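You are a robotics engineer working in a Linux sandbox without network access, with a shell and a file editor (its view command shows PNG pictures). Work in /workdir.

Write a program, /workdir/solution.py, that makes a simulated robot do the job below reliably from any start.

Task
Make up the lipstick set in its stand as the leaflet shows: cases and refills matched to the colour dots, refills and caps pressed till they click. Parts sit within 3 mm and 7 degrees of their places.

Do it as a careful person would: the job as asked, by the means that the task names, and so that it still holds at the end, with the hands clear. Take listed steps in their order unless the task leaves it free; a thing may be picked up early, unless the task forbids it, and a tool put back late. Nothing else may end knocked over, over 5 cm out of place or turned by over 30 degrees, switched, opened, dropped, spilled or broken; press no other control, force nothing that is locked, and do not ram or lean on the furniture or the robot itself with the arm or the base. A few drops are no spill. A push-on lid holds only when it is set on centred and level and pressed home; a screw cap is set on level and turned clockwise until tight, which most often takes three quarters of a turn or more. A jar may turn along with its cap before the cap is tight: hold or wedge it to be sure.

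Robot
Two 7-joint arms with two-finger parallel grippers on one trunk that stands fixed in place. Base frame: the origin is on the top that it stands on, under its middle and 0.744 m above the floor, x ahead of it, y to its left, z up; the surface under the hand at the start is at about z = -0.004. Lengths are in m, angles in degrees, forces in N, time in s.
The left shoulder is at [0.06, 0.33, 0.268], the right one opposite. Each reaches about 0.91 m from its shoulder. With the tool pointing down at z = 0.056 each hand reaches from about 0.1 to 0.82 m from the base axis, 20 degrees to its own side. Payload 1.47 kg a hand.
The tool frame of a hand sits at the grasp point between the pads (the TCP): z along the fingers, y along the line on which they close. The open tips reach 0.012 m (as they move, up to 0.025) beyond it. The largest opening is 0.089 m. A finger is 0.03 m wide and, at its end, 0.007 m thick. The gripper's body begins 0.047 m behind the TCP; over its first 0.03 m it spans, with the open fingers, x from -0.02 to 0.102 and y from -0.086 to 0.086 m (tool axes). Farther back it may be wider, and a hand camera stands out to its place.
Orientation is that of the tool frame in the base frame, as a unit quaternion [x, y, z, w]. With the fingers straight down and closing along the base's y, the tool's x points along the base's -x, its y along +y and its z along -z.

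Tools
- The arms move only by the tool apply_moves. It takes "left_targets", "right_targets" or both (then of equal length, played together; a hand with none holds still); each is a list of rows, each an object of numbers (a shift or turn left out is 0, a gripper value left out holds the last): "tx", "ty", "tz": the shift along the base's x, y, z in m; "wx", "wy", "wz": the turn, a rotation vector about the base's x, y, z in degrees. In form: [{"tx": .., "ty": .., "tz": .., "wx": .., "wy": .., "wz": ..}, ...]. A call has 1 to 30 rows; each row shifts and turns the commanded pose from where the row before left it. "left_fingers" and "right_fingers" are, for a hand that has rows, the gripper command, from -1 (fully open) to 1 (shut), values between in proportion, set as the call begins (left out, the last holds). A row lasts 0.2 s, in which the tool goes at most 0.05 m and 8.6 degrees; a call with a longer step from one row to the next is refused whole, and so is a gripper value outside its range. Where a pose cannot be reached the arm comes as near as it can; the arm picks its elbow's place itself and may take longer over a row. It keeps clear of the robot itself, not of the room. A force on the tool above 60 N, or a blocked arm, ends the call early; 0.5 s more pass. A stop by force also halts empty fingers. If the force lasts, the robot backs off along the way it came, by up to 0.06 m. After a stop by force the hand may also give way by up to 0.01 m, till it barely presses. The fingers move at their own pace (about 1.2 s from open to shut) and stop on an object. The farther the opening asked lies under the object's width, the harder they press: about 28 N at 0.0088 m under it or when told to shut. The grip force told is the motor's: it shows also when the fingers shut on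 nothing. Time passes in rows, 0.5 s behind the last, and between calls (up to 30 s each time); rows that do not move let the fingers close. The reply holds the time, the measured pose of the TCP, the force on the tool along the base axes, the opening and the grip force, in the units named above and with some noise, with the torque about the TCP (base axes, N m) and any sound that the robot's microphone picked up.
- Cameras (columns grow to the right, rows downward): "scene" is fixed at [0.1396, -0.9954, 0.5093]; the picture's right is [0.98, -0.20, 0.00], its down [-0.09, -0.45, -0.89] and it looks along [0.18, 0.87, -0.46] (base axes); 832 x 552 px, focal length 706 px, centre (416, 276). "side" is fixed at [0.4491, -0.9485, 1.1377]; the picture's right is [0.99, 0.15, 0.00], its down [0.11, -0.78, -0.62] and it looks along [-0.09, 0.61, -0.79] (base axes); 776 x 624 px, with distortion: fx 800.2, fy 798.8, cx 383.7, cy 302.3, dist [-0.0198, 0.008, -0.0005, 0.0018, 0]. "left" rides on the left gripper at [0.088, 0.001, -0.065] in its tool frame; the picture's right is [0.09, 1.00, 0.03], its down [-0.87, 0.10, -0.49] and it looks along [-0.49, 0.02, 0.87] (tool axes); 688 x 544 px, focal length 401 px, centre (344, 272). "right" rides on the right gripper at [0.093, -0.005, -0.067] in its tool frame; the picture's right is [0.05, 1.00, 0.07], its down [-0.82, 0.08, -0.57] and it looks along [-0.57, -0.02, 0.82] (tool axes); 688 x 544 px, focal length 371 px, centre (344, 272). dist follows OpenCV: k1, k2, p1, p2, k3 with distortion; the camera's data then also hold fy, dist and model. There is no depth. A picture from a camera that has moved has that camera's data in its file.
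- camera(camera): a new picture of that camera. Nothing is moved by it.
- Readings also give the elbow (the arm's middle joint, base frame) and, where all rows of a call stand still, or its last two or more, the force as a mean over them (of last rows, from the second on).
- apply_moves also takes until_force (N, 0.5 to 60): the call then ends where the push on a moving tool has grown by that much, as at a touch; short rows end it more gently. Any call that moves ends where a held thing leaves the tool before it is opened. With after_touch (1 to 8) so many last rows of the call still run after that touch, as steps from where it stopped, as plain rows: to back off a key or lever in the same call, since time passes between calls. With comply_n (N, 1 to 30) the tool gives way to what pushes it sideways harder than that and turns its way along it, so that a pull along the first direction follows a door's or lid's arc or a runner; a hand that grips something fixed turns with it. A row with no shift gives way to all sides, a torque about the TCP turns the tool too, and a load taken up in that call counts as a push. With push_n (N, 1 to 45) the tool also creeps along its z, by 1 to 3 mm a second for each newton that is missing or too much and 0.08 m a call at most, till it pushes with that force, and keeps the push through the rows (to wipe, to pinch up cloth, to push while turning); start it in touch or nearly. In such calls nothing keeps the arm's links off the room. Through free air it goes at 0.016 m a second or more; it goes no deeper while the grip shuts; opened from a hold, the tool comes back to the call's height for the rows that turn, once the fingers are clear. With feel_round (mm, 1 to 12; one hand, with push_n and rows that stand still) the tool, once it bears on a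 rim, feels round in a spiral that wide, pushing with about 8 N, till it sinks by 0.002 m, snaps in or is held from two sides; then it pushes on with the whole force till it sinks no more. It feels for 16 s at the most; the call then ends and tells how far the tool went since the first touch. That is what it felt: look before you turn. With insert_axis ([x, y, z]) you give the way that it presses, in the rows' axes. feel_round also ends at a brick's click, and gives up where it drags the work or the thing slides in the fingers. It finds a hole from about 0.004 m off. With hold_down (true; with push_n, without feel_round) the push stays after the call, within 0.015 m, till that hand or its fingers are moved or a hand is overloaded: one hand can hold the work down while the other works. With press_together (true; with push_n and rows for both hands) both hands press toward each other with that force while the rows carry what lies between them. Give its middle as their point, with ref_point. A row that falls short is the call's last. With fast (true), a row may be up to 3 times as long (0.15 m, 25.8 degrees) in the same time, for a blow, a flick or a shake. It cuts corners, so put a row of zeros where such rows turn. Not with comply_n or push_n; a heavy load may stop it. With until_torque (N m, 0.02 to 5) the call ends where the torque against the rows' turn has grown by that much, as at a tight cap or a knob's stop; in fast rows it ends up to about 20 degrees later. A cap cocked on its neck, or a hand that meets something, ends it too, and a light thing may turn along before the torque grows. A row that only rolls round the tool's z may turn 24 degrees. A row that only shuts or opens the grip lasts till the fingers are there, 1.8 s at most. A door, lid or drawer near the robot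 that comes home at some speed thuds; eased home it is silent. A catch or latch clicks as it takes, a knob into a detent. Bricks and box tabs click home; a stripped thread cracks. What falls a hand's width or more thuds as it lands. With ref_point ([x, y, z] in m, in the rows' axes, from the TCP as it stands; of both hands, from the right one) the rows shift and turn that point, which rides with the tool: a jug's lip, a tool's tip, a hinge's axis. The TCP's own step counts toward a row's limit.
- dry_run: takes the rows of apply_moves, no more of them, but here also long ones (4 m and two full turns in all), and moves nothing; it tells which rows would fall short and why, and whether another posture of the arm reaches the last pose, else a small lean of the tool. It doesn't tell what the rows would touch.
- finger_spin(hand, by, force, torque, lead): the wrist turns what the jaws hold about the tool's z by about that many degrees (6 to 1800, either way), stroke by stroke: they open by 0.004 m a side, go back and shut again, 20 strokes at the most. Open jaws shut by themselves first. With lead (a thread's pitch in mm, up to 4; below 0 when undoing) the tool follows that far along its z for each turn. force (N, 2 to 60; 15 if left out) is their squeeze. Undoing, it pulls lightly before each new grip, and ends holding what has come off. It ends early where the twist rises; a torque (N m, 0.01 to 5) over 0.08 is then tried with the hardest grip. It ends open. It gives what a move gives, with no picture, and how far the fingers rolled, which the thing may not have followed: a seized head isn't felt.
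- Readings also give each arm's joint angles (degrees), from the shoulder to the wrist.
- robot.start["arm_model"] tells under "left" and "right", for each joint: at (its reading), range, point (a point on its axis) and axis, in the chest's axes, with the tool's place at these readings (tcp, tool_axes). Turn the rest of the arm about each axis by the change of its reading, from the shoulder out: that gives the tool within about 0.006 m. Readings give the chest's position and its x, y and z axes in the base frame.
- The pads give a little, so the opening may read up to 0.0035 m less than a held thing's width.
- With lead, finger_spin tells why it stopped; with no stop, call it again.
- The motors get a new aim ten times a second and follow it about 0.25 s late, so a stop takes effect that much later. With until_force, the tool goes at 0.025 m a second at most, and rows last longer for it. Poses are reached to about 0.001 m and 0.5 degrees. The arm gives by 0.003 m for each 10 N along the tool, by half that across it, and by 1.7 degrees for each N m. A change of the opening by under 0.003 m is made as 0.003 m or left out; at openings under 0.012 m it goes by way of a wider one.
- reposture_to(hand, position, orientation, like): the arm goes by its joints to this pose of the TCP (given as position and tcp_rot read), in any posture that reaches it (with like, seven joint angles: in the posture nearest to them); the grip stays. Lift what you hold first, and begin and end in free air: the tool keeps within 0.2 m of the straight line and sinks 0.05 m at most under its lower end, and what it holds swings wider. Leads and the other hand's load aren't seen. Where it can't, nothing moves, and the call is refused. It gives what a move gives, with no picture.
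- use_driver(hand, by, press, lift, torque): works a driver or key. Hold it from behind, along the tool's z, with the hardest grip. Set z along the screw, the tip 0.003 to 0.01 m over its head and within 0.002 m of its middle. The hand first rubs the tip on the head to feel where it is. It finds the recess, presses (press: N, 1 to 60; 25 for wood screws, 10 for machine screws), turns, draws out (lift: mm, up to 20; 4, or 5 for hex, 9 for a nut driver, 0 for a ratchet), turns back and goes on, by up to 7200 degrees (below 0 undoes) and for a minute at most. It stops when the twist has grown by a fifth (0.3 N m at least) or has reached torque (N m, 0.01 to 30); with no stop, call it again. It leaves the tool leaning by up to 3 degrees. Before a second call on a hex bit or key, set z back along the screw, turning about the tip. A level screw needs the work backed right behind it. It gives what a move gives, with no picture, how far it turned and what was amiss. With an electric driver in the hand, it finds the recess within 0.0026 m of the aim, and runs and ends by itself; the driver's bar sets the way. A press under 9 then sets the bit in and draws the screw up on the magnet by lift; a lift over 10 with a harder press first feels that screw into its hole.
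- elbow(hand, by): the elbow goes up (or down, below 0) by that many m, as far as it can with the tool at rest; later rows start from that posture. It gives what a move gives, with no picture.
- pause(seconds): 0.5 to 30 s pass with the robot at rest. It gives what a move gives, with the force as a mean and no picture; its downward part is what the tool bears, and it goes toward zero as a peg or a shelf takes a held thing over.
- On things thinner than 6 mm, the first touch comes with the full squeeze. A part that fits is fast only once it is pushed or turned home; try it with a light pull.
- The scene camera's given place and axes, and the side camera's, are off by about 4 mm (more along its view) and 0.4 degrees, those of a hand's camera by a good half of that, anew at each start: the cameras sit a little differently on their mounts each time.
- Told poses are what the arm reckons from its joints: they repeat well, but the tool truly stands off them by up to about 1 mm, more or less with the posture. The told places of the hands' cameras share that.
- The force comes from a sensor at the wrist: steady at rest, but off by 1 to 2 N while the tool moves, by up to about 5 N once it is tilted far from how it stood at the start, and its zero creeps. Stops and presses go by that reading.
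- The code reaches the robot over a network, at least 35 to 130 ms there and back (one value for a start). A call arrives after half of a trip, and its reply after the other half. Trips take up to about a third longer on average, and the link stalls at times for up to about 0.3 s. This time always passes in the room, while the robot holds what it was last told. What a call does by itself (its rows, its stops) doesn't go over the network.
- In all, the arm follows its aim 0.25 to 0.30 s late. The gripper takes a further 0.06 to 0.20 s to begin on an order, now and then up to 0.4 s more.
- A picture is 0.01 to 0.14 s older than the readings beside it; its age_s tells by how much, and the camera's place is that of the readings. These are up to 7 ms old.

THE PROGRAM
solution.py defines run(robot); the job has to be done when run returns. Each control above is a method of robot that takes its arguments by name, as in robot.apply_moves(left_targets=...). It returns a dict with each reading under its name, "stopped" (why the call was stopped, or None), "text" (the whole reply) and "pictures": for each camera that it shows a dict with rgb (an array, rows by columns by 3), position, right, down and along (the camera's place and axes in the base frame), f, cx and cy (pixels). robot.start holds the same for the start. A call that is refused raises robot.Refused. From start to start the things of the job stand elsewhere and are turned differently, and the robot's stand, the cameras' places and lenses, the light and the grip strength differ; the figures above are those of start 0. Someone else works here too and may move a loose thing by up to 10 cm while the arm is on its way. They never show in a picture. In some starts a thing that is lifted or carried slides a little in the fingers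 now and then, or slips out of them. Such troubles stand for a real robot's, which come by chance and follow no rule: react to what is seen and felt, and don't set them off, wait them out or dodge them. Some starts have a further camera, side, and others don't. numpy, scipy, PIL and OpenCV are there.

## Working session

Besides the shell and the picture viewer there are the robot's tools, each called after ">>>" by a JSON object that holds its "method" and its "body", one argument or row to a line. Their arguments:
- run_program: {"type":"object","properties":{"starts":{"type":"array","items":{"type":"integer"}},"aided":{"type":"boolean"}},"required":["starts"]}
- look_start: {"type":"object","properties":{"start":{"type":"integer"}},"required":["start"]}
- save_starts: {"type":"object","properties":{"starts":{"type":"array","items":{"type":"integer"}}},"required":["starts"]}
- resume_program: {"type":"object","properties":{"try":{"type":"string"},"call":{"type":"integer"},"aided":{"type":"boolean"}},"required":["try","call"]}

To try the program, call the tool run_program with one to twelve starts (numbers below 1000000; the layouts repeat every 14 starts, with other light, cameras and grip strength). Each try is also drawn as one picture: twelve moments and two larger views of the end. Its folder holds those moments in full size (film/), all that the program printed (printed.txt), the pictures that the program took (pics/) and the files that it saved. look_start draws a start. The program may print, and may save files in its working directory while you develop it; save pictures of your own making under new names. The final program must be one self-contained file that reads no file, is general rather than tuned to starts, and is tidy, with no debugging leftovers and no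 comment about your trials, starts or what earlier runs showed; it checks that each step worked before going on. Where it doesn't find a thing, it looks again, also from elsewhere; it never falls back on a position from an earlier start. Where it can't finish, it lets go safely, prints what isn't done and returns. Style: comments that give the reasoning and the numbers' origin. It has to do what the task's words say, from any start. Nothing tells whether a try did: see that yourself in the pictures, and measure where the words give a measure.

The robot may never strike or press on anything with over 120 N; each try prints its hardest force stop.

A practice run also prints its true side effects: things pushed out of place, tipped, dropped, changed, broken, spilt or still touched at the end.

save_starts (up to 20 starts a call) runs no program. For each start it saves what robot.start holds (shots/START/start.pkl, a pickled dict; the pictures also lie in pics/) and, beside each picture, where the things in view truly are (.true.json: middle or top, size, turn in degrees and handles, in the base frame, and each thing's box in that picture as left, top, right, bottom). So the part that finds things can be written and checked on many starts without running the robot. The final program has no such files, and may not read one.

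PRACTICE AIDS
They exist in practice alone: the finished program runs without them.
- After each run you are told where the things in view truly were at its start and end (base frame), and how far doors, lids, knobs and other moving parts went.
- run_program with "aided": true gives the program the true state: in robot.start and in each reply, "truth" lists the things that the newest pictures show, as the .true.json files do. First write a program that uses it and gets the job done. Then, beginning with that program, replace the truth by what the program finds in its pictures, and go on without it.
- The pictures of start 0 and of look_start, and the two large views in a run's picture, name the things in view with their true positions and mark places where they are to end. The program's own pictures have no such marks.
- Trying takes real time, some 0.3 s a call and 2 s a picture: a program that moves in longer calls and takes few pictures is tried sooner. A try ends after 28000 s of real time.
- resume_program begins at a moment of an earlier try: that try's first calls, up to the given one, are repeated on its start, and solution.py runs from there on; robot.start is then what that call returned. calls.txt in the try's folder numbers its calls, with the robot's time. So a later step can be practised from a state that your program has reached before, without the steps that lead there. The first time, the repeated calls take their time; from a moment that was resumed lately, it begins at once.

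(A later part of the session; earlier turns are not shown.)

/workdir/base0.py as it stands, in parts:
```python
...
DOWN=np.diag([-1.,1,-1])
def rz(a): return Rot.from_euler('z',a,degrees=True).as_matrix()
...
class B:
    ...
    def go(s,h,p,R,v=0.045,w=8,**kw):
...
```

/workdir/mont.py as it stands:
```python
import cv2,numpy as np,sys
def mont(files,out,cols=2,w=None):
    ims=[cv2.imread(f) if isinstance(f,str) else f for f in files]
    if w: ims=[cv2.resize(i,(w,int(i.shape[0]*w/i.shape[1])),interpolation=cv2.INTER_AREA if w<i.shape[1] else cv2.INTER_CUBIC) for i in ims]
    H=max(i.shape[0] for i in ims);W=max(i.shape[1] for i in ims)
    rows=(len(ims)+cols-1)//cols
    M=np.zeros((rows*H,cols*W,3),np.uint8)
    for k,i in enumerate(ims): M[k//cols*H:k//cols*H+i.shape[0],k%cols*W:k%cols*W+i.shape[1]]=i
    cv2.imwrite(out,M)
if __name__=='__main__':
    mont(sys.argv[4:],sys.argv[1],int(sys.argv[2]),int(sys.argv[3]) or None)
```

View /workdir/v/a.png

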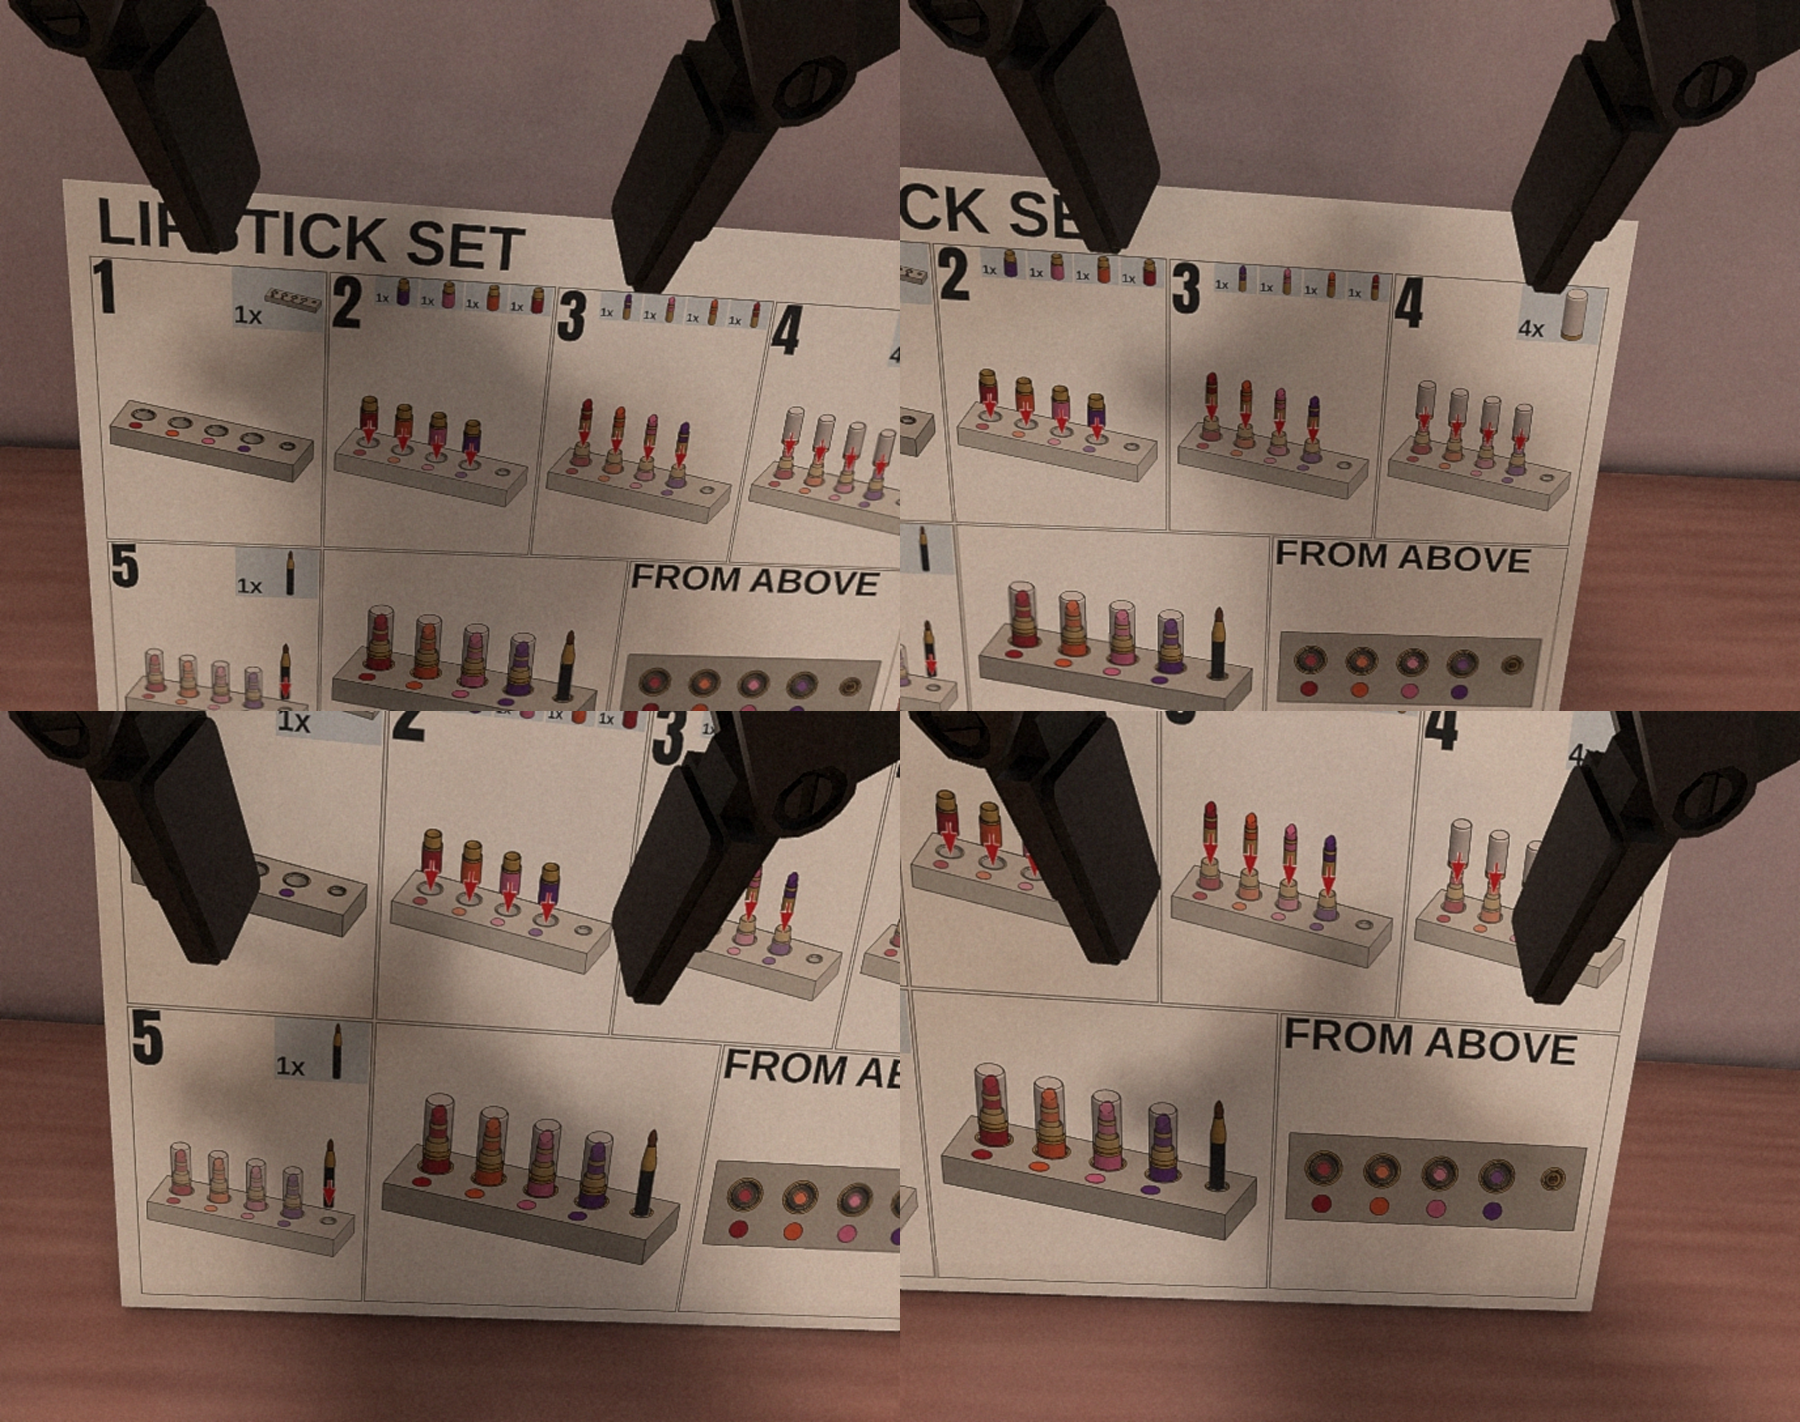

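View /workdir/v/b.png

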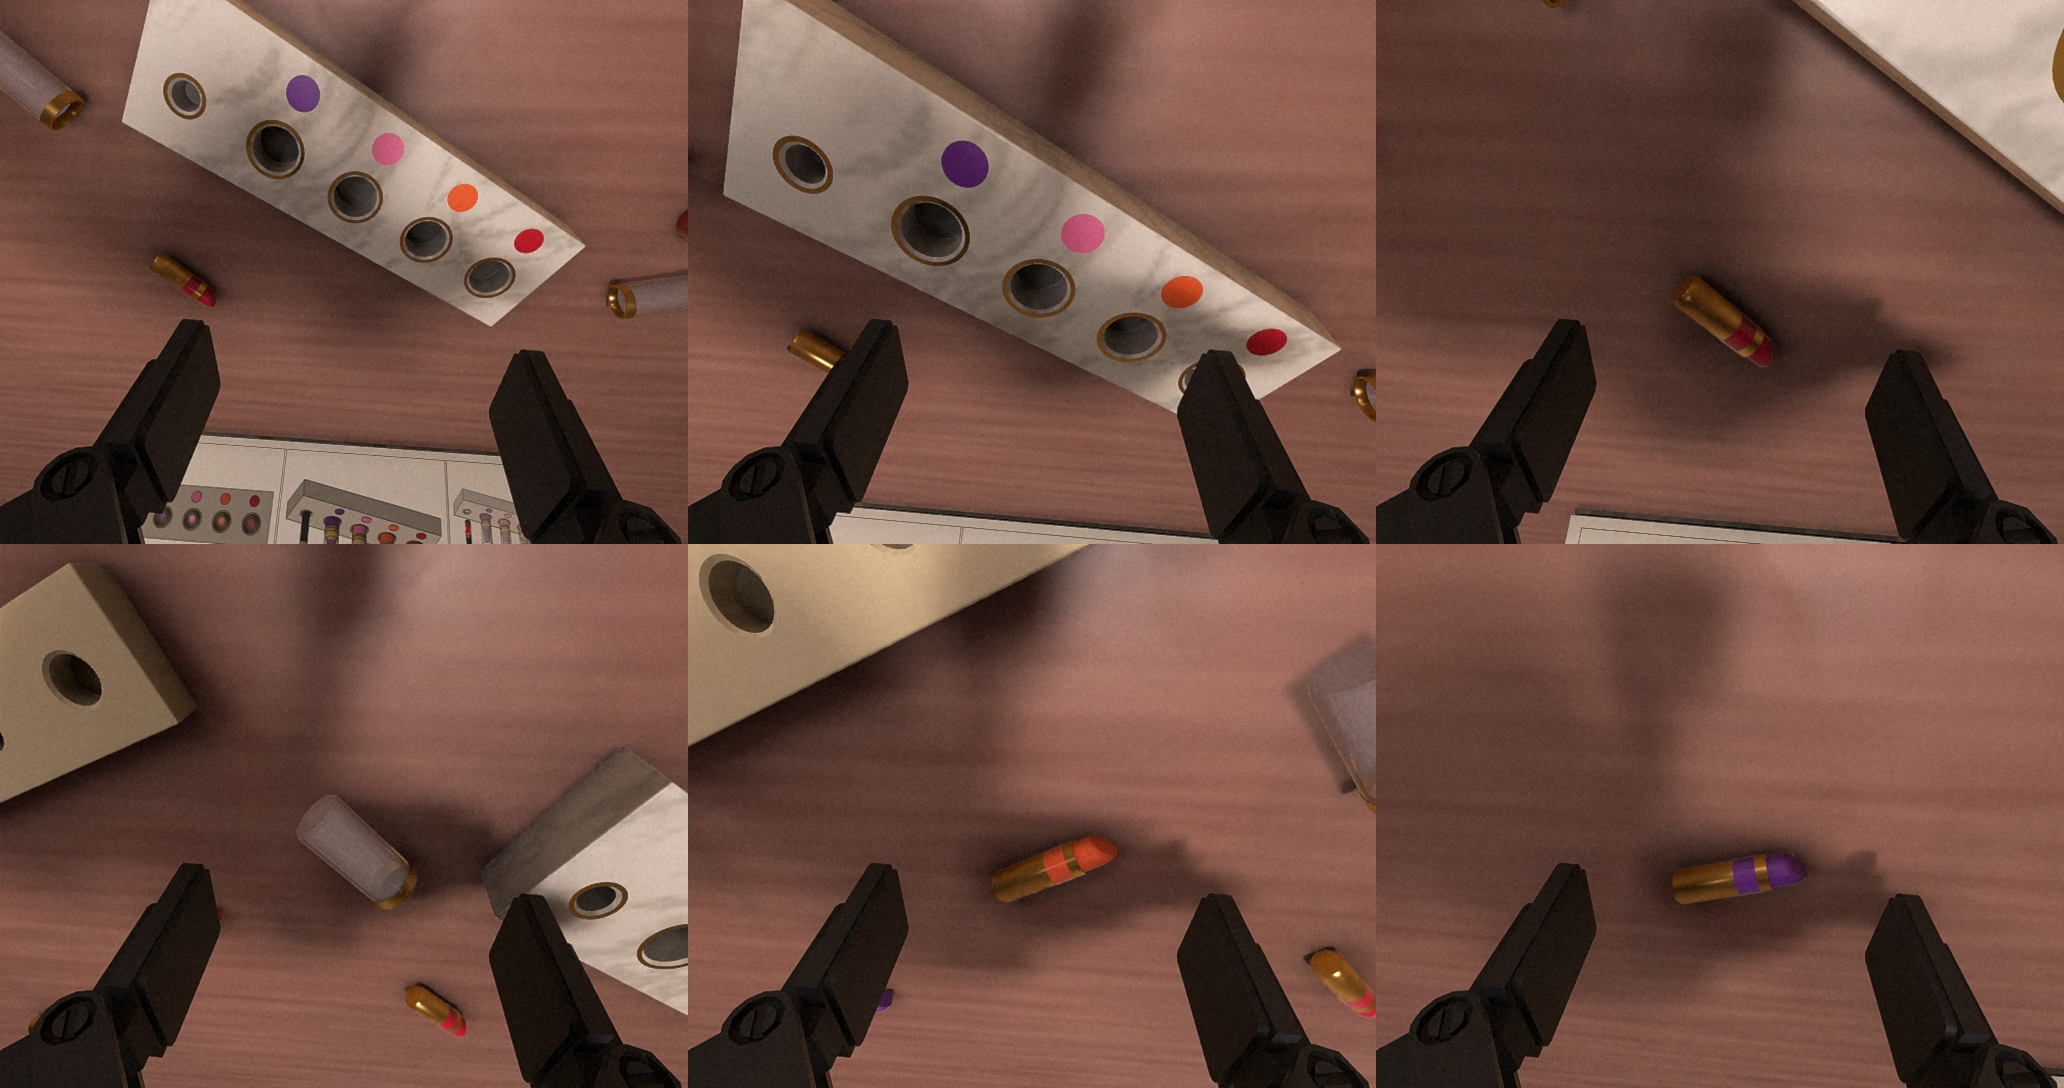

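View /workdir/v/c.png

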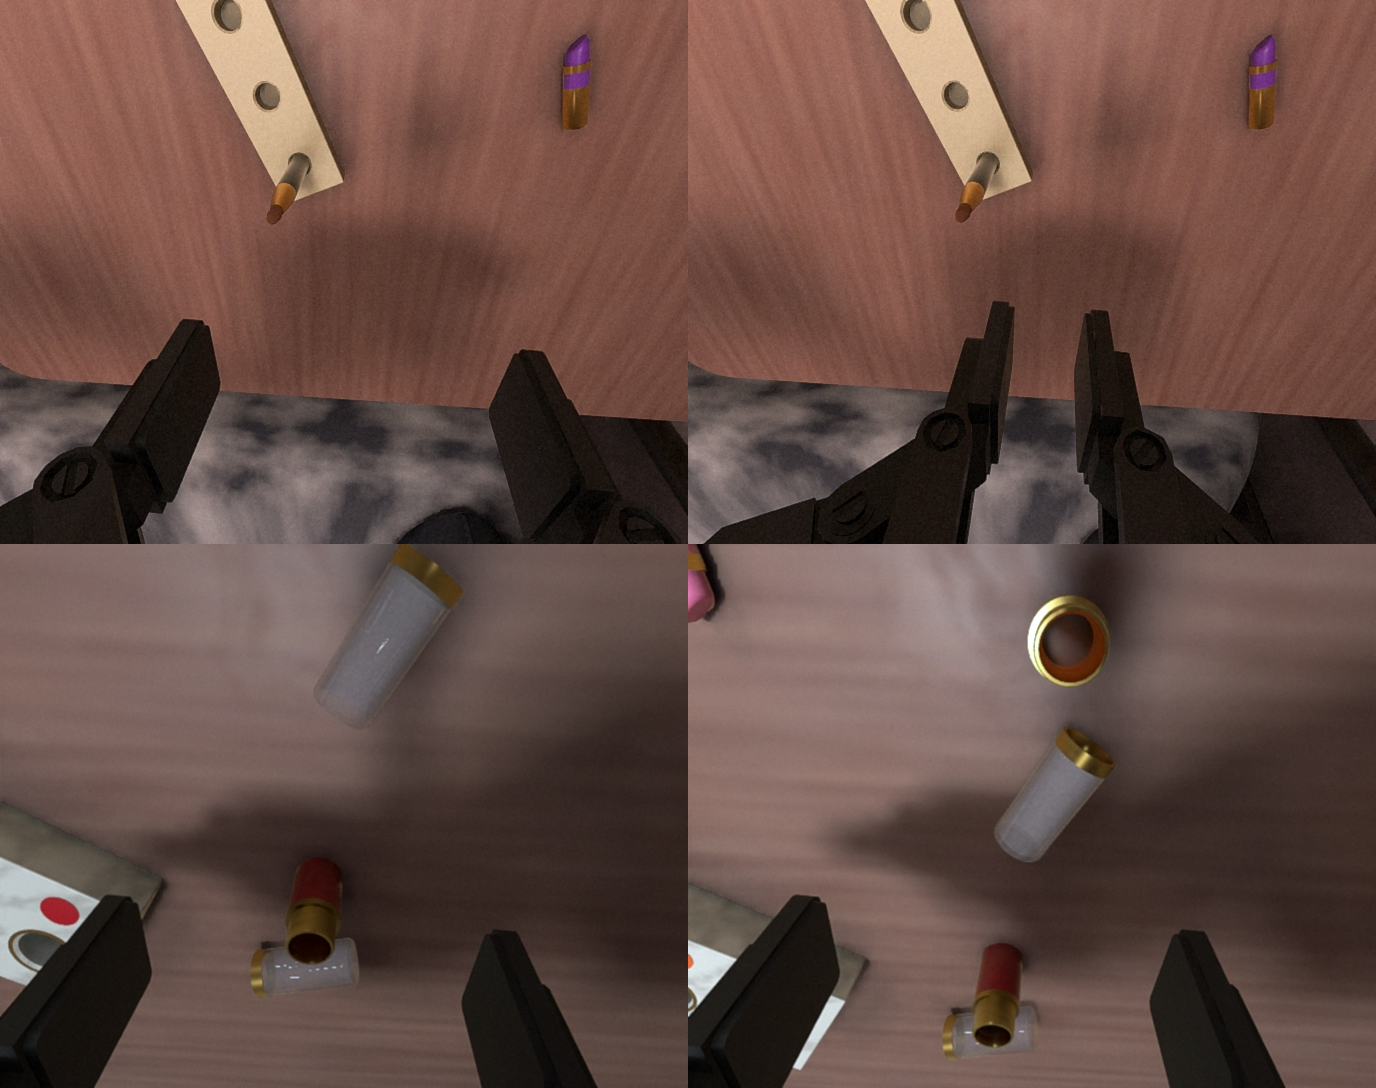

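>>> {"method": "save_starts", "body": {
  "starts": [14,15,16,17,18,19,20,21,22,23,24,25,26,27,28,37,51,65,79,42]
}}

```text
shots/14: start.pkl, pics/000_scene.true.json, pics/000_right.true.json, pics/000_left.true.json, pics/000_side.true.json
shots/15: start.pkl, pics/000_scene.true.json, pics/000_right.true.json, pics/000_left.true.json, pics/000_side.true.json
shots/16: start.pkl, pics/000_scene.true.json, pics/000_right.true.json, pics/000_left.true.json, pics/000_side.true.json
shots/17: start.pkl, pics/000_scene.true.json, pics/000_right.true.json, pics/000_left.true.json, pics/000_side.true.json
shots/18: start.pkl, pics/000_scene.true.json, pics/000_right.true.json, pics/000_left.true.json, pics/000_side.true.json
shots/19: start.pkl, pics/000_scene.true.json, pics/000_right.true.json, pics/000_left.true.json, pics/000_side.true.json
shots/20: start.pkl, pics/000_scene.true.json, pics/000_right.true.json, pics/000_left.true.json, pics/000_side.true.json
shots/21: start.pkl, pics/000_scene.true.json, pics/000_right.true.json, pics/000_left.true.json, pics/000_side.true.json
shots/22: start.pkl, pics/000_scene.true.json, pics/000_right.true.json, pics/000_left.true.json, pics/000_side.true.json
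shots/23: start.pkl, pics/000_scene.true.json, pics/000_right.true.json, pics/000_left.true.json, pics/000_side.true.json
shots/24: start.pkl, pics/000_scene.true.json, pics/000_right.true.json, pics/000_left.true.json, pics/000_side.true.json
shots/25: start.pkl, pics/000_scene.true.json, pics/000_right.true.json, pics/000_left.true.json, pics/000_side.true.json
shots/26: start.pkl, pics/000_scene.true.json, pics/000_right.true.json, pics/000_left.true.json, pics/000_side.true.json
shots/27: start.pkl, pics/000_scene.true.json, pics/000_right.true.json, pics/000_left.true.json, pics/000_side.true.json
shots/28: start.pkl, pics/000_scene.true.json, pics/000_right.true.json, pics/000_left.true.json, pics/000_side.true.json
shots/37: start.pkl, pics/000_scene.true.json, pics/000_right.true.json, pics/000_left.true.json, pics/000_side.true.json
shots/51: start.pkl, pics/000_scene.true.json, pics/000_right.true.json, pics/000_left.true.json, pics/000_side.true.json
shots/65: start.pkl, pics/000_scene.true.json, pics/000_right.true.json, pics/000_left.true.json, pics/000_side.true.json
shots/79: start.pkl, pics/000_scene.true.json, pics/000_right.true.json, pics/000_left.true.json, pics/000_side.true.json
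shots/42: start.pkl, pics/000_scene.true.json, pics/000_right.true.json, pics/000_left.true.json, pics/000_side.true.json
```

```bash
cd /workdir; cat > ut.py <<'E'
import json,glob,pickle,numpy as np,cv2
from mont import mont
def truth(s):
    T={}
    for f in glob.glob(f'shots/{s}/pics/*.true.json'):
        for t in json.load(open(f))['things']:
            T[(t['name'],tuple(t['centre']))]=t
    return [T[k] for k in sorted(T)]
def start(s): return pickle.load(open(f'shots/{s}/start.pkl','rb'))
def proj(c,P):
    d=(P-c['position'])@np.array([c['right'],c['down'],c['along']]).T
    z=np.where(d[...,2]>1e-3,d[...,2],np.nan)
    return np.stack([c['cx']+c['f']*d[...,0]/z,c['cy']+c['f']*d[...,1]/z],-1)
E
python3 -c "
from ut import *
for s in (0,14,28,9,23,37,51):
    print(s,list(start(s)['pictures']),start(s)['left_position'],[(t['name'].split()[-1],t['centre'],t['yaw'],t['tilt']) for t in truth(s)])
ims=[]
for s in range(14):
    st=start(s); z=[t['foot_top_z'][0] for t in truth(s) if 'case' in t['name']][0]
    X,Y=np.meshgrid(np.arange(1.0,-0.4,-0.005),np.arange(1.1,-1.1,-0.005),indexing='ij')
    P=np.stack([X,Y,X*0+z],-1); acc=[]
    for c in ('scene','side'):
        c=st['pictures'][c]; uv=np.nan_to_num(proj(c,P),nan=-10).astype(np.float32)
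        acc.append(cv2.remap(c['rgb'][:,:,::-1],uv[...,0],uv[...,1],cv2.INTER_LINEAR,borderValue=(255,255,255)))
    im=np.where((acc[0].sum(2)<acc[1].sum(2)*1.4)[...,None]&(acc[0].min(2)<255)[...,None],acc[0],acc[1]).copy()
    for y in (0.33,-0.33): cv2.circle(im,(int((1.1-y)/0.005),int((1-0.06)/0.005)),12,(0,0,255),1)
    for y in (0.5,0.7,0.9): cv2.line(im,(int((1.1-y)/0.005),0),(int((1.1-y)/0.005),280),(0,255,0),1)
    cv2.putText(im,str(s),(400,20),0,0.7,(255,0,0),2)
    ims.append(im)
mont(ims,'v/a.png',4)
"
```

```text
0 ['scene', 'right', 'left', 'side'] [0.3737, 0.1167, 0.342] [('cap', [0.196, 0.044, 0.007], -28.0, 90), ('cap', [0.235, 0.221, 0.007], 83.0, 90), ('cap', [0.242, -0.306, 0.007], -134.0, 90), ('cap', [0.332, 0.03, 0.007], 108.0, 90), ('brush', [0.258, -0.538, 0.046], 173.0, 0), ('case', [0.057, 0.204, 0.016], -54.0, 0), ('case', [0.101, -0.001, 0.016], -143.0, 0), ('case', [0.145, 0.043, 0.016], 52.0, 0), ('case', [0.288, 0.032, 0.016], -119.0, 0), ('leaflet', [0.615, -0.142, 0.12], -88.0, 0), ('refill', [0.128, -0.067, 0.003], 11.0, 90), ('refill', [0.301, -0.387, 0.003], 124.0, 90), ('refill', [0.355, -0.252, 0.003], 49.0, 90), ('refill', [0.41, -0.485, 0.003], 111.0, 90), ('stand', [0.276, -0.145, 0.008], -118.0, 0)]
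14 ['scene', 'right', 'left', 'side'] [0.435, 0.1577, 0.2404] [('cap', [0.196, 0.044, 0.007], -28.0, 90), ('cap', [0.235, 0.221, 0.007], 83.0, 90), ('cap', [0.242, -0.306, 0.007], -134.0, 90), ('cap', [0.332, 0.03, 0.007], 108.0, 90), ('brush', [0.258, -0.538, 0.046], 173.0, 0), ('case', [0.057, 0.204, 0.016], -54.0, 0), ('case', [0.101, -0.001, 0.016], -144.0, 0), ('case', [0.145, 0.043, 0.016], 52.0, 0), ('case', [0.288, 0.032, 0.016], -119.0, 0), ('leaflet', [0.615, -0.143, 0.12], -88.0, 0), ('refill', [0.128, -0.068, 0.003], 11.0, 90), ('refill', [0.301, -0.387, 0.003], 124.0, 90), ('refill', [0.355, -0.253, 0.003], 49.0, 90), ('refill', [0.41, -0.485, 0.003], 110.0, 90), ('stand', [0.276, -0.145, 0.008], -118.0, 0), ('holder', [0.221, -0.464, 0.004], -64.0, 0)]
28 ['scene', 'right', 'left', 'side'] [0.3712, 0.1254, 0.3186] [('cap', [0.196, 0.044, 0.007], -28.0, 90), ('cap', [0.235, 0.221, 0.007], 83.0, 90), ('cap', [0.242, -0.306, 0.007], -134.0, 90), ('cap', [0.332, 0.03, 0.007], 108.0, 90), ('brush', [0.258, -0.538, 0.046], 173.0, 0), ('case', [0.057, 0.204, 0.016], -54.0, 0), ('case', [0.101, -0.001, 0.016], -143.0, 0), ('case', [0.145, 0.043, 0.016], 52.0, 0), ('case', [0.288, 0.032, 0.016], -119.0, 0), ('leaflet', [0.615, -0.142, 0.12], -88.0, 0), ('refill', [0.128, -0.067, 0.003], 11.0, 90), ('refill', [0.301, -0.387, 0.003], 124.0, 90), ('refill', [0.355, -0.252, 0.003], 49.0, 90), ('refill', [0.41, -0.485, 0.003], 111.0, 90), ('stand', [0.276, -0.145, 0.008], -118.0, 0)]
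9 ['scene', 'right', 'left', 'side'] [0.0684, 0.7306, 0.2718] [('cap', [0.07, 0.535, 0.011], 145.0, 90), ('cap', [0.182, 0.435, 0.011], 49.0, 90), ('cap', [0.23, 0.427, 0.011], -109.0, 90), ('cap', [0.267, -0.026, 0.011], 117.0, 90), ('brush', [0.132, -0.225, 0.052], -130.0, 0), ('case', [0.017, 0.516, 0.021], 158.0, 0), ('case', [0.056, 0.254, 0.021], 55.0, 0), ('case', [0.122, 0.611, 0.021], -30.0, 0), ('case', [0.142, 0.485, 0.021], -140.0, 0), ('refill', [0.183, -0.02, 0.006], 96.0, 90), ('refill', [0.307, -0.092, 0.006], 57.0, 90), ('refill', [0.35, 0.012, 0.006], 121.0, 90), ('refill', [0.372, -0.099, 0.006], -90.0, 90)]
23 ['scene', 'right', 'left', 'side'] [0.068, 0.7302, 0.3517] [('cap', [0.07, 0.535, 0.011], 145.0, 90), ('cap', [0.182, 0.435, 0.011], 49.0, 90), ('cap', [0.23, 0.427, 0.011], -109.0, 90), ('cap', [0.267, -0.026, 0.011], 117.0, 90), ('brush', [0.132, -0.225, 0.052], -130.0, 0), ('case', [0.017, 0.516, 0.021], 158.0, 0), ('case', [0.056, 0.254, 0.021], 55.0, 0), ('case', [0.122, 0.611, 0.021], -30.0, 0), ('case', [0.142, 0.485, 0.021], -140.0, 0), ('refill', [0.183, -0.02, 0.006], 96.0, 90), ('refill', [0.307, -0.092, 0.006], 57.0, 90), ('refill', [0.35, 0.012, 0.006], 121.0, 90), ('refill', [0.372, -0.099, 0.006], -90.0, 90)]
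37 ['scene', 'right', 'left', 'side'] [0.0686, 0.7303, 0.2689] [('cap', [0.07, 0.535, 0.011], 145.0, 90), ('cap', [0.182, 0.435, 0.011], 49.0, 90), ('cap', [0.23, 0.427, 0.011], -109.0, 90), ('cap', [0.267, -0.026, 0.011], 117.0, 90), ('brush', [0.132, -0.225, 0.052], -130.0, 0), ('case', [0.017, 0.516, 0.021], 158.0, 0), ('case', [0.056, 0.254, 0.021], 55.0, 0), ('case', [0.122, 0.611, 0.021], -30.0, 0), ('case', [0.142, 0.485, 0.021], -140.0, 0), ('refill', [0.183, -0.02, 0.006], 96.0, 90), ('refill', [0.307, -0.092, 0.006], 57.0, 90), ('refill', [0.35, 0.012, 0.006], 121.0, 90), ('refill', [0.372, -0.099, 0.006], -90.0, 90)]
51 ['scene', 'right', 'left', 'side'] [0.068, 0.7303, 0.3522] [('cap', [0.07, 0.535, 0.011], 145.0, 90), ('cap', [0.182, 0.435, 0.011], 49.0, 90), ('cap', [0.23, 0.427, 0.011], -109.0, 90), ('cap', [0.267, -0.026, 0.011], 117.0, 90), ('brush', [0.132, -0.225, 0.052], -130.0, 0), ('case', [0.017, 0.516, 0.021], 158.0, 0), ('case', [0.056, 0.254, 0.021], 55.0, 0), ('case', [0.122, 0.611, 0.021], -30.0, 0), ('case', [0.142, 0.485, 0.021], -140.0, 0), ('refill', [0.183, -0.02, 0.006], 96.0, 90), ('refill', [0.307, -0.092, 0.006], 57.0, 90), ('refill', [0.35, 0.012, 0.006], 121.0, 90), ('refill', [0.372, -0.099, 0.006], -90.0, 90)]
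```

View /workdir/v/a.png

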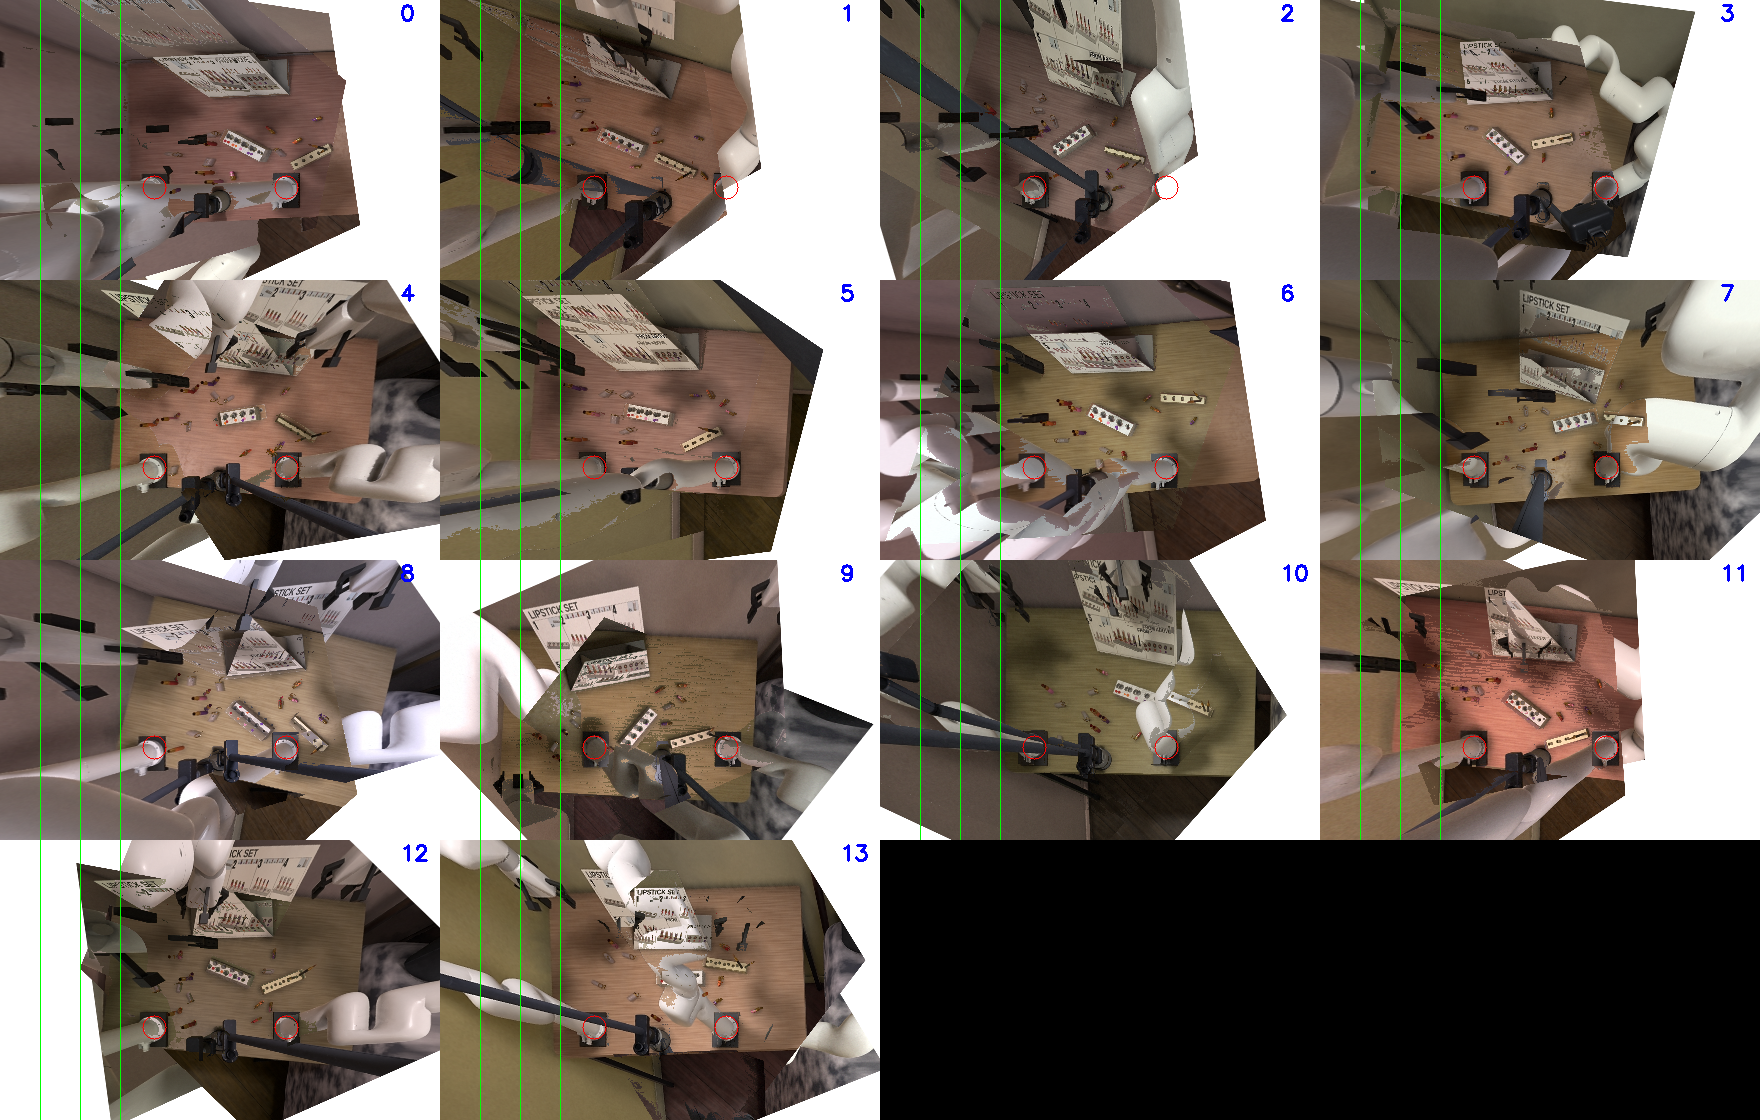

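```bash
cd /workdir; cat >> ut.py <<'E'
def pk(f,h=None):
    r=pickle.load(open(f,'rb'))['pictures']; return r[h] if h else list(r.values())[0]
def plane(c,o,ex,ey,w,h,res):
    U,V=np.meshgrid(np.arange(-w,w,res),np.arange(-h,h,res))
    P=np.array(o)+U[...,None]*np.array(ex)+V[...,None]*np.array(ey)
    uv=np.nan_to_num(proj(c,P),nan=-10).astype(np.float32)
    return cv2.remap(c['rgb'][:,:,::-1],uv[...,0],uv[...,1],cv2.INTER_CUBIC)
def grid(im,res,step,w,h):
    im=im.copy()
    for k in range(-50,51):
        x=int(round((k*step+w)/res)); y=int(round((k*step+h)/res))
        cv2.line(im,(x,0),(x,12 if k else 30),(0,255,0),1); cv2.line(im,(0,y),(12 if k else 30,y),(0,255,0),1)
        for j in range(-50,51):
            yy=int(round((j*step+h)/res))
            if 0<=x<im.shape[1] and 0<=yy<im.shape[0]: cv2.circle(im,(x,yy),1,(0,255,0),-1)
    return im
def u2(a): return np.array([np.cos(np.radians(a)),np.sin(np.radians(a)),0])
def gam(im,g=0.7): return (255*(im/255.)**g).astype(np.uint8)
E
python3 -c "
from ut import *
d='runs/002_start0/'
a=grid(plane(pk(d+'stand0.pkl'),[0.276,-0.145,0.0205],u2(-118),u2(-208),0.12,0.04,0.00016),0.00016,0.005,0.12,0.04)
ims=[]
for n,o,y in (('refill2',[0.41,-0.485,0.0027],111),('refill1',[0.301,-0.387,0.0027],124),('cap0',[0.242,-0.306,0.0068],-134)):
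    c=pk(d+n+'.pkl'); v=np.array(o)-c['position']; e=np.cross(v,u2(y)); e/=np.linalg.norm(e)
    ims.append(grid(gam(plane(c,o,u2(y),e,0.03,0.018,0.00012)),0.00012,0.005,0.03,0.018))
b=np.hstack(ims); cv2.imwrite('v/a.png',np.vstack([a[:,:1500],b[:,:1500]]))
"
cp base0.py solution.py; cat >> solution.py <<'E'
def run(robot):
    b=B(robot)
    r=robot.dry_run(right_targets=[dict(tx=0.1,tz=-0.1),dict(tz=-0.1)]); print(r)
    r=robot.dry_run(right_targets=[dict(tx=-0.25,ty=-0.1,tz=-0.3)]); print(r)
    r=robot.dry_run(right_targets=[dict(tx=-0.35,ty=0.17,tz=-0.3)]); print(r)
    r=robot.dry_run(right_targets=[dict(ty=0.3)]); print(r)
    def rp(h,p,R,like=None):
        t=time.time()
        try:
            kw={} if like is None else dict(like=like)
            b.st=robot.reposture_to(hand=h,position=list(map(float,p)),orientation=Rot.from_matrix(R).as_quat().tolist(),**kw)
            print('RP',p,like,'->',b.st[h+'_joint angles'],b.st[h+'_position'],b.st['clock'],b.st['stopped'],round(time.time()-t,2), [l for l in b.st['text'].split('\n') if not l.startswith(('left','right','chest','clock'))])
        except robot.Refused as e: print('REF',p,e,round(time.time()-t,2))
    h='right'
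    rp(h,[0.41,-0.485,0.15],DOWN,[59.7, -51.1, -74.3, 137.9, -52.6, 70.7, -163.4])
    rp(h,[0.3,-0.145,0.12],DOWN,[62.9, -25.4, -26.9, 158.5, -15.3, 45.5, -130.8])
    rp(h,[0.3,-0.145,0.12],DOWN,[10, -25.4, 26.9, 158.5, 15.3, 45.5, -150.8])
    rp(h,[0.3,-0.145,0.12],rz(180)@DOWN,[10, -25.4, 26.9, 158.5, 15.3, 45.5, 30])
    rp(h,[0.3,-0.145,0.12],rz(90)@DOWN,[10, -25.4, 26.9, 158.5, 15.3, 45.5, 120])
    rp(h,[0.3,-0.145,0.12],DOWN,[10, -25.4, 26.9, 158.5, 15.3, 45.5, -150.8])
    rp(h,[0.3,-0.145,0.125],DOWN,[10, -25.4, 26.9, 158.5, 15.3, 45.5, -150.8])
    rp(h,[0.0,-0.0,0.12],DOWN)
    rp(h,[0.37,0.1,0.33],DOWN)
    rp(h,[0.1,-0.7,0.2],rz(-90)@DOWN)
    for k in range(3):
        b.go(h,[0.1,-0.7,0.2],rz(-90)@DOWN)
    for k in range(3):
        b.st=robot.apply_moves(right_targets=[{}]*3); print(b.st['right_position'],b.st['right_tcp_rot'],b.st['right_joint angles'])
    for k in range(4):
        b.st=robot.apply_moves(right_targets=[dict(tx=0.0005)]); print(b.st['right_position'],b.st['right_tcp_rot'],b.st['right_joint angles'])
    for k in range(2):
        b.st=robot.apply_moves(right_targets=[dict(tx=0.02)]*3); print(b.st['right_position'],b.st['right_tcp_rot'],b.st['right_joint angles'])
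        b.st=robot.pause(seconds=1); print(b.st['right_position'],b.st['right_tcp_rot'],b.st['right_joint angles'])
        c=robot.camera(camera=h)['pictures'][h]; print({k:v for k,v in c.items() if k!='rgb'})
E
```

```text
(no output)
```

>>> {"method": "run_program", "body": {
  "starts": [0],
  "aided": true
}}

```text
start 0: the program ran to its end; ended at 39 s after 30 calls; force stops 0; side effects: none; picture: runs/004_start0/film.png
truly, at the start (base frame, m): lipstick case middle [0.288, 0.032, 0.016], turned -119.0 degrees; lipstick case middle [0.145, 0.043, 0.016], turned 52.0 degrees; lipstick case middle [0.101, -0.001, 0.016], turned -143.0 degrees; lipstick case middle [0.057, 0.204, 0.016], turned -54.0 degrees; lip brush middle [0.258, -0.538, 0.046], turned 173.0 degrees; lipstick refill middle [0.355, -0.252, 0.003], turned 49.0 degrees; clear lipstick cap middle [0.242, -0.306, 0.007], turned -134.0 degrees; lipstick refill middle [0.301, -0.387, 0.003], turned 124.0 degrees; clear lipstick cap middle [0.332, 0.03, 0.007], turned 108.0 degrees; lipstick refill middle [0.128, -0.067, 0.003], turned 11.0 degrees; clear lipstick cap middle [0.196, 0.044, 0.007], turned -28.0 degrees; lipstick refill middle [0.41, -0.485, 0.003], turned 111.0 degrees; clear lipstick cap middle [0.235, 0.221, 0.007], turned 83.0 degrees; lipstick stand middle [0.276, -0.145, 0.008], turned -118.0 degrees; lipstick leaflet middle [0.615, -0.142, 0.12], turned -88.0 degrees
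truly, at the end (base frame, m): lipstick case middle [0.288, 0.032, 0.016], turned -119.0 degrees; lipstick case middle [0.145, 0.043, 0.016], turned 52.0 degrees; lipstick case middle [0.101, -0.001, 0.016], turned -143.0 degrees; lipstick case middle [0.057, 0.204, 0.016], turned -54.0 degrees; lip brush middle [0.258, -0.538, 0.046], turned 173.0 degrees; lipstick refill middle [0.355, -0.252, 0.003], turned 49.0 degrees; clear lipstick cap middle [0.242, -0.306, 0.007], turned -134.0 degrees; lipstick refill middle [0.301, -0.387, 0.003], turned 124.0 degrees; clear lipstick cap middle [0.332, 0.03, 0.007], turned 108.0 degrees; lipstick refill middle [0.128, -0.067, 0.003], turned 11.0 degrees; clear lipstick cap middle [0.196, 0.044, 0.007], turned -28.0 degrees; lipstick refill middle [0.41, -0.485, 0.003], turned 111.0 degrees; clear lipstick cap middle [0.235, 0.221, 0.007], turned 83.0 degrees; refill holder middle [0.222, -0.464, 0.004], turned -64.0 degrees; lipstick stand middle [0.276, -0.145, 0.008], turned -118.0 degrees; lipstick leaflet middle [0.615, -0.142, 0.12], turned -88.0 degrees
 []
RP [0.3, -0.145, 0.12] [10, -25.4, 26.9, 158.5, 15.3, 45.5, -150.8] -> [15.4, -25.1, 23.4, 158.7, 13.8, 45.4, -152.9] [0.2999, -0.1452, 0.1196] 19.1 None 3.04 []
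RP [0.3, -0.145, 0.125] [10, -25.4, 26.9, 158.5, 15.3, 45.5, -150.8] -> [15.5, -26.0, 23.1, 158.4, 13.8, 46.6, -152.9] [0.2997, -0.1452, 0.1249] 20.0 None 0.58 []
REF [0.0, -0.0, 0.12] it found no way there; nothing moved 0.1
REF [0.37, 0.1, 0.33] it found no way there; nothing moved 0.12
RP [0.1, -0.7, 0.2] None -> [-7.1, -47.6, -64.5, 135.8, -43.3, 74.7, -137.7] [0.0992, -0.6998, 0.1999] 22.8 None 1.26 []
go right [ 0.1 -0.7  0.2] err [ 0.9 -0.5 -0.2] 0.44 None [-6.6, -46.9, -64.6, 135.6, -43.4, 74.7, -137.5] [] 0.41
go right [ 0.1 -0.7  0.2] err [0.1 0.1 0.2] 0.51 None [-7.0, -47.5, -64.5, 135.8, -43.5, 74.7, -138.1] [] 0.41
go right [ 0.1 -0.7  0.2] err [-0.1  0.2  0. ] 0.16 None [-7.0, -47.4, -64.5, 135.8, -43.4, 74.6, -137.7] [] 0.59
[0.1, -0.6998, 0.2] [0.707, 0.707, 0.001, 0.001] [-7.0, -47.4, -64.5, 135.8, -43.4, 74.6, -137.7]
[0.1, -0.6998, 0.2] [0.707, 0.707, 0.001, 0.001] [-7.0, -47.4, -64.5, 135.8, -43.4, 74.6, -137.7]
[0.1, -0.6998, 0.2] [0.707, 0.707, 0.001, 0.001] [-7.0, -47.4, -64.5, 135.8, -43.4, 74.6, -137.7]
[0.1, -0.6998, 0.2] [0.707, 0.707, 0.001, 0.001] [-7.0, -47.4, -64.5, 135.8, -43.4, 74.6, -137.7]
[0.1008, -0.7001, 0.1999] [0.707, 0.707, 0.001, 0.001] [-6.9, -47.3, -64.5, 135.8, -43.3, 74.5, -137.6]
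[0.1008, -0.7, 0.1999] [0.707, 0.707, 0.001, 0.001] [-6.9, -47.3, -64.5, 135.8, -43.3, 74.5, -137.6]
[0.1019, -0.7002, 0.2001] [0.707, 0.707, 0.001, 0.001] [-6.7, -47.2, -64.6, 135.8, -43.3, 74.4, -137.5]
[0.1616, -0.7002, 0.1997] [0.708, 0.707, 0.001, -0.001] [1.7, -41.7, -65.6, 134.2, -39.7, 71.1, -131.9]
[0.1614, -0.7001, 0.1998] [0.707, 0.707, 0.001, 0.001] [1.6, -41.8, -65.6, 134.3, -39.8, 71.1, -132.0]
{'position': array([ 0.1574, -0.6079,  0.266 ]), 'right': array([ 0.9965,  0.0527, -0.0638]), 'down': array([ 0.0796, -0.8195,  0.5675]), 'along': array([-0.0224, -0.5707, -0.8209]), 'f': 370.9, 'cx': 344.0, 'cy': 272.0, 'age_s': 0.036}
[0.2222, -0.7001, 0.2005] [0.708, 0.707, 0.001, 0.0] [11.9, -35.2, -68.9, 130.9, -35.4, 67.8, -127.7]
[0.222, -0.7, 0.2005] [0.707, 0.707, 0.001, 0.001] [11.7, -35.3, -68.8, 131.0, -35.5, 67.7, -127.8]
{'position': array([ 0.2179, -0.6079,  0.2668]), 'right': array([ 0.9966,  0.0524, -0.0636]), 'down': array([ 0.0793, -0.8193,  0.5679]), 'along': array([-0.0223, -0.5711, -0.8207]), 'f': 370.9, 'cx': 344.0, 'cy': 272.0, 'age_s': 0.045}
```

```bash
cd /workdir; cut -c1-900 runs/003_start0/printed.txt | head -14
```

```text
cut: runs/003_start0/printed.txt: No such file or directory
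```

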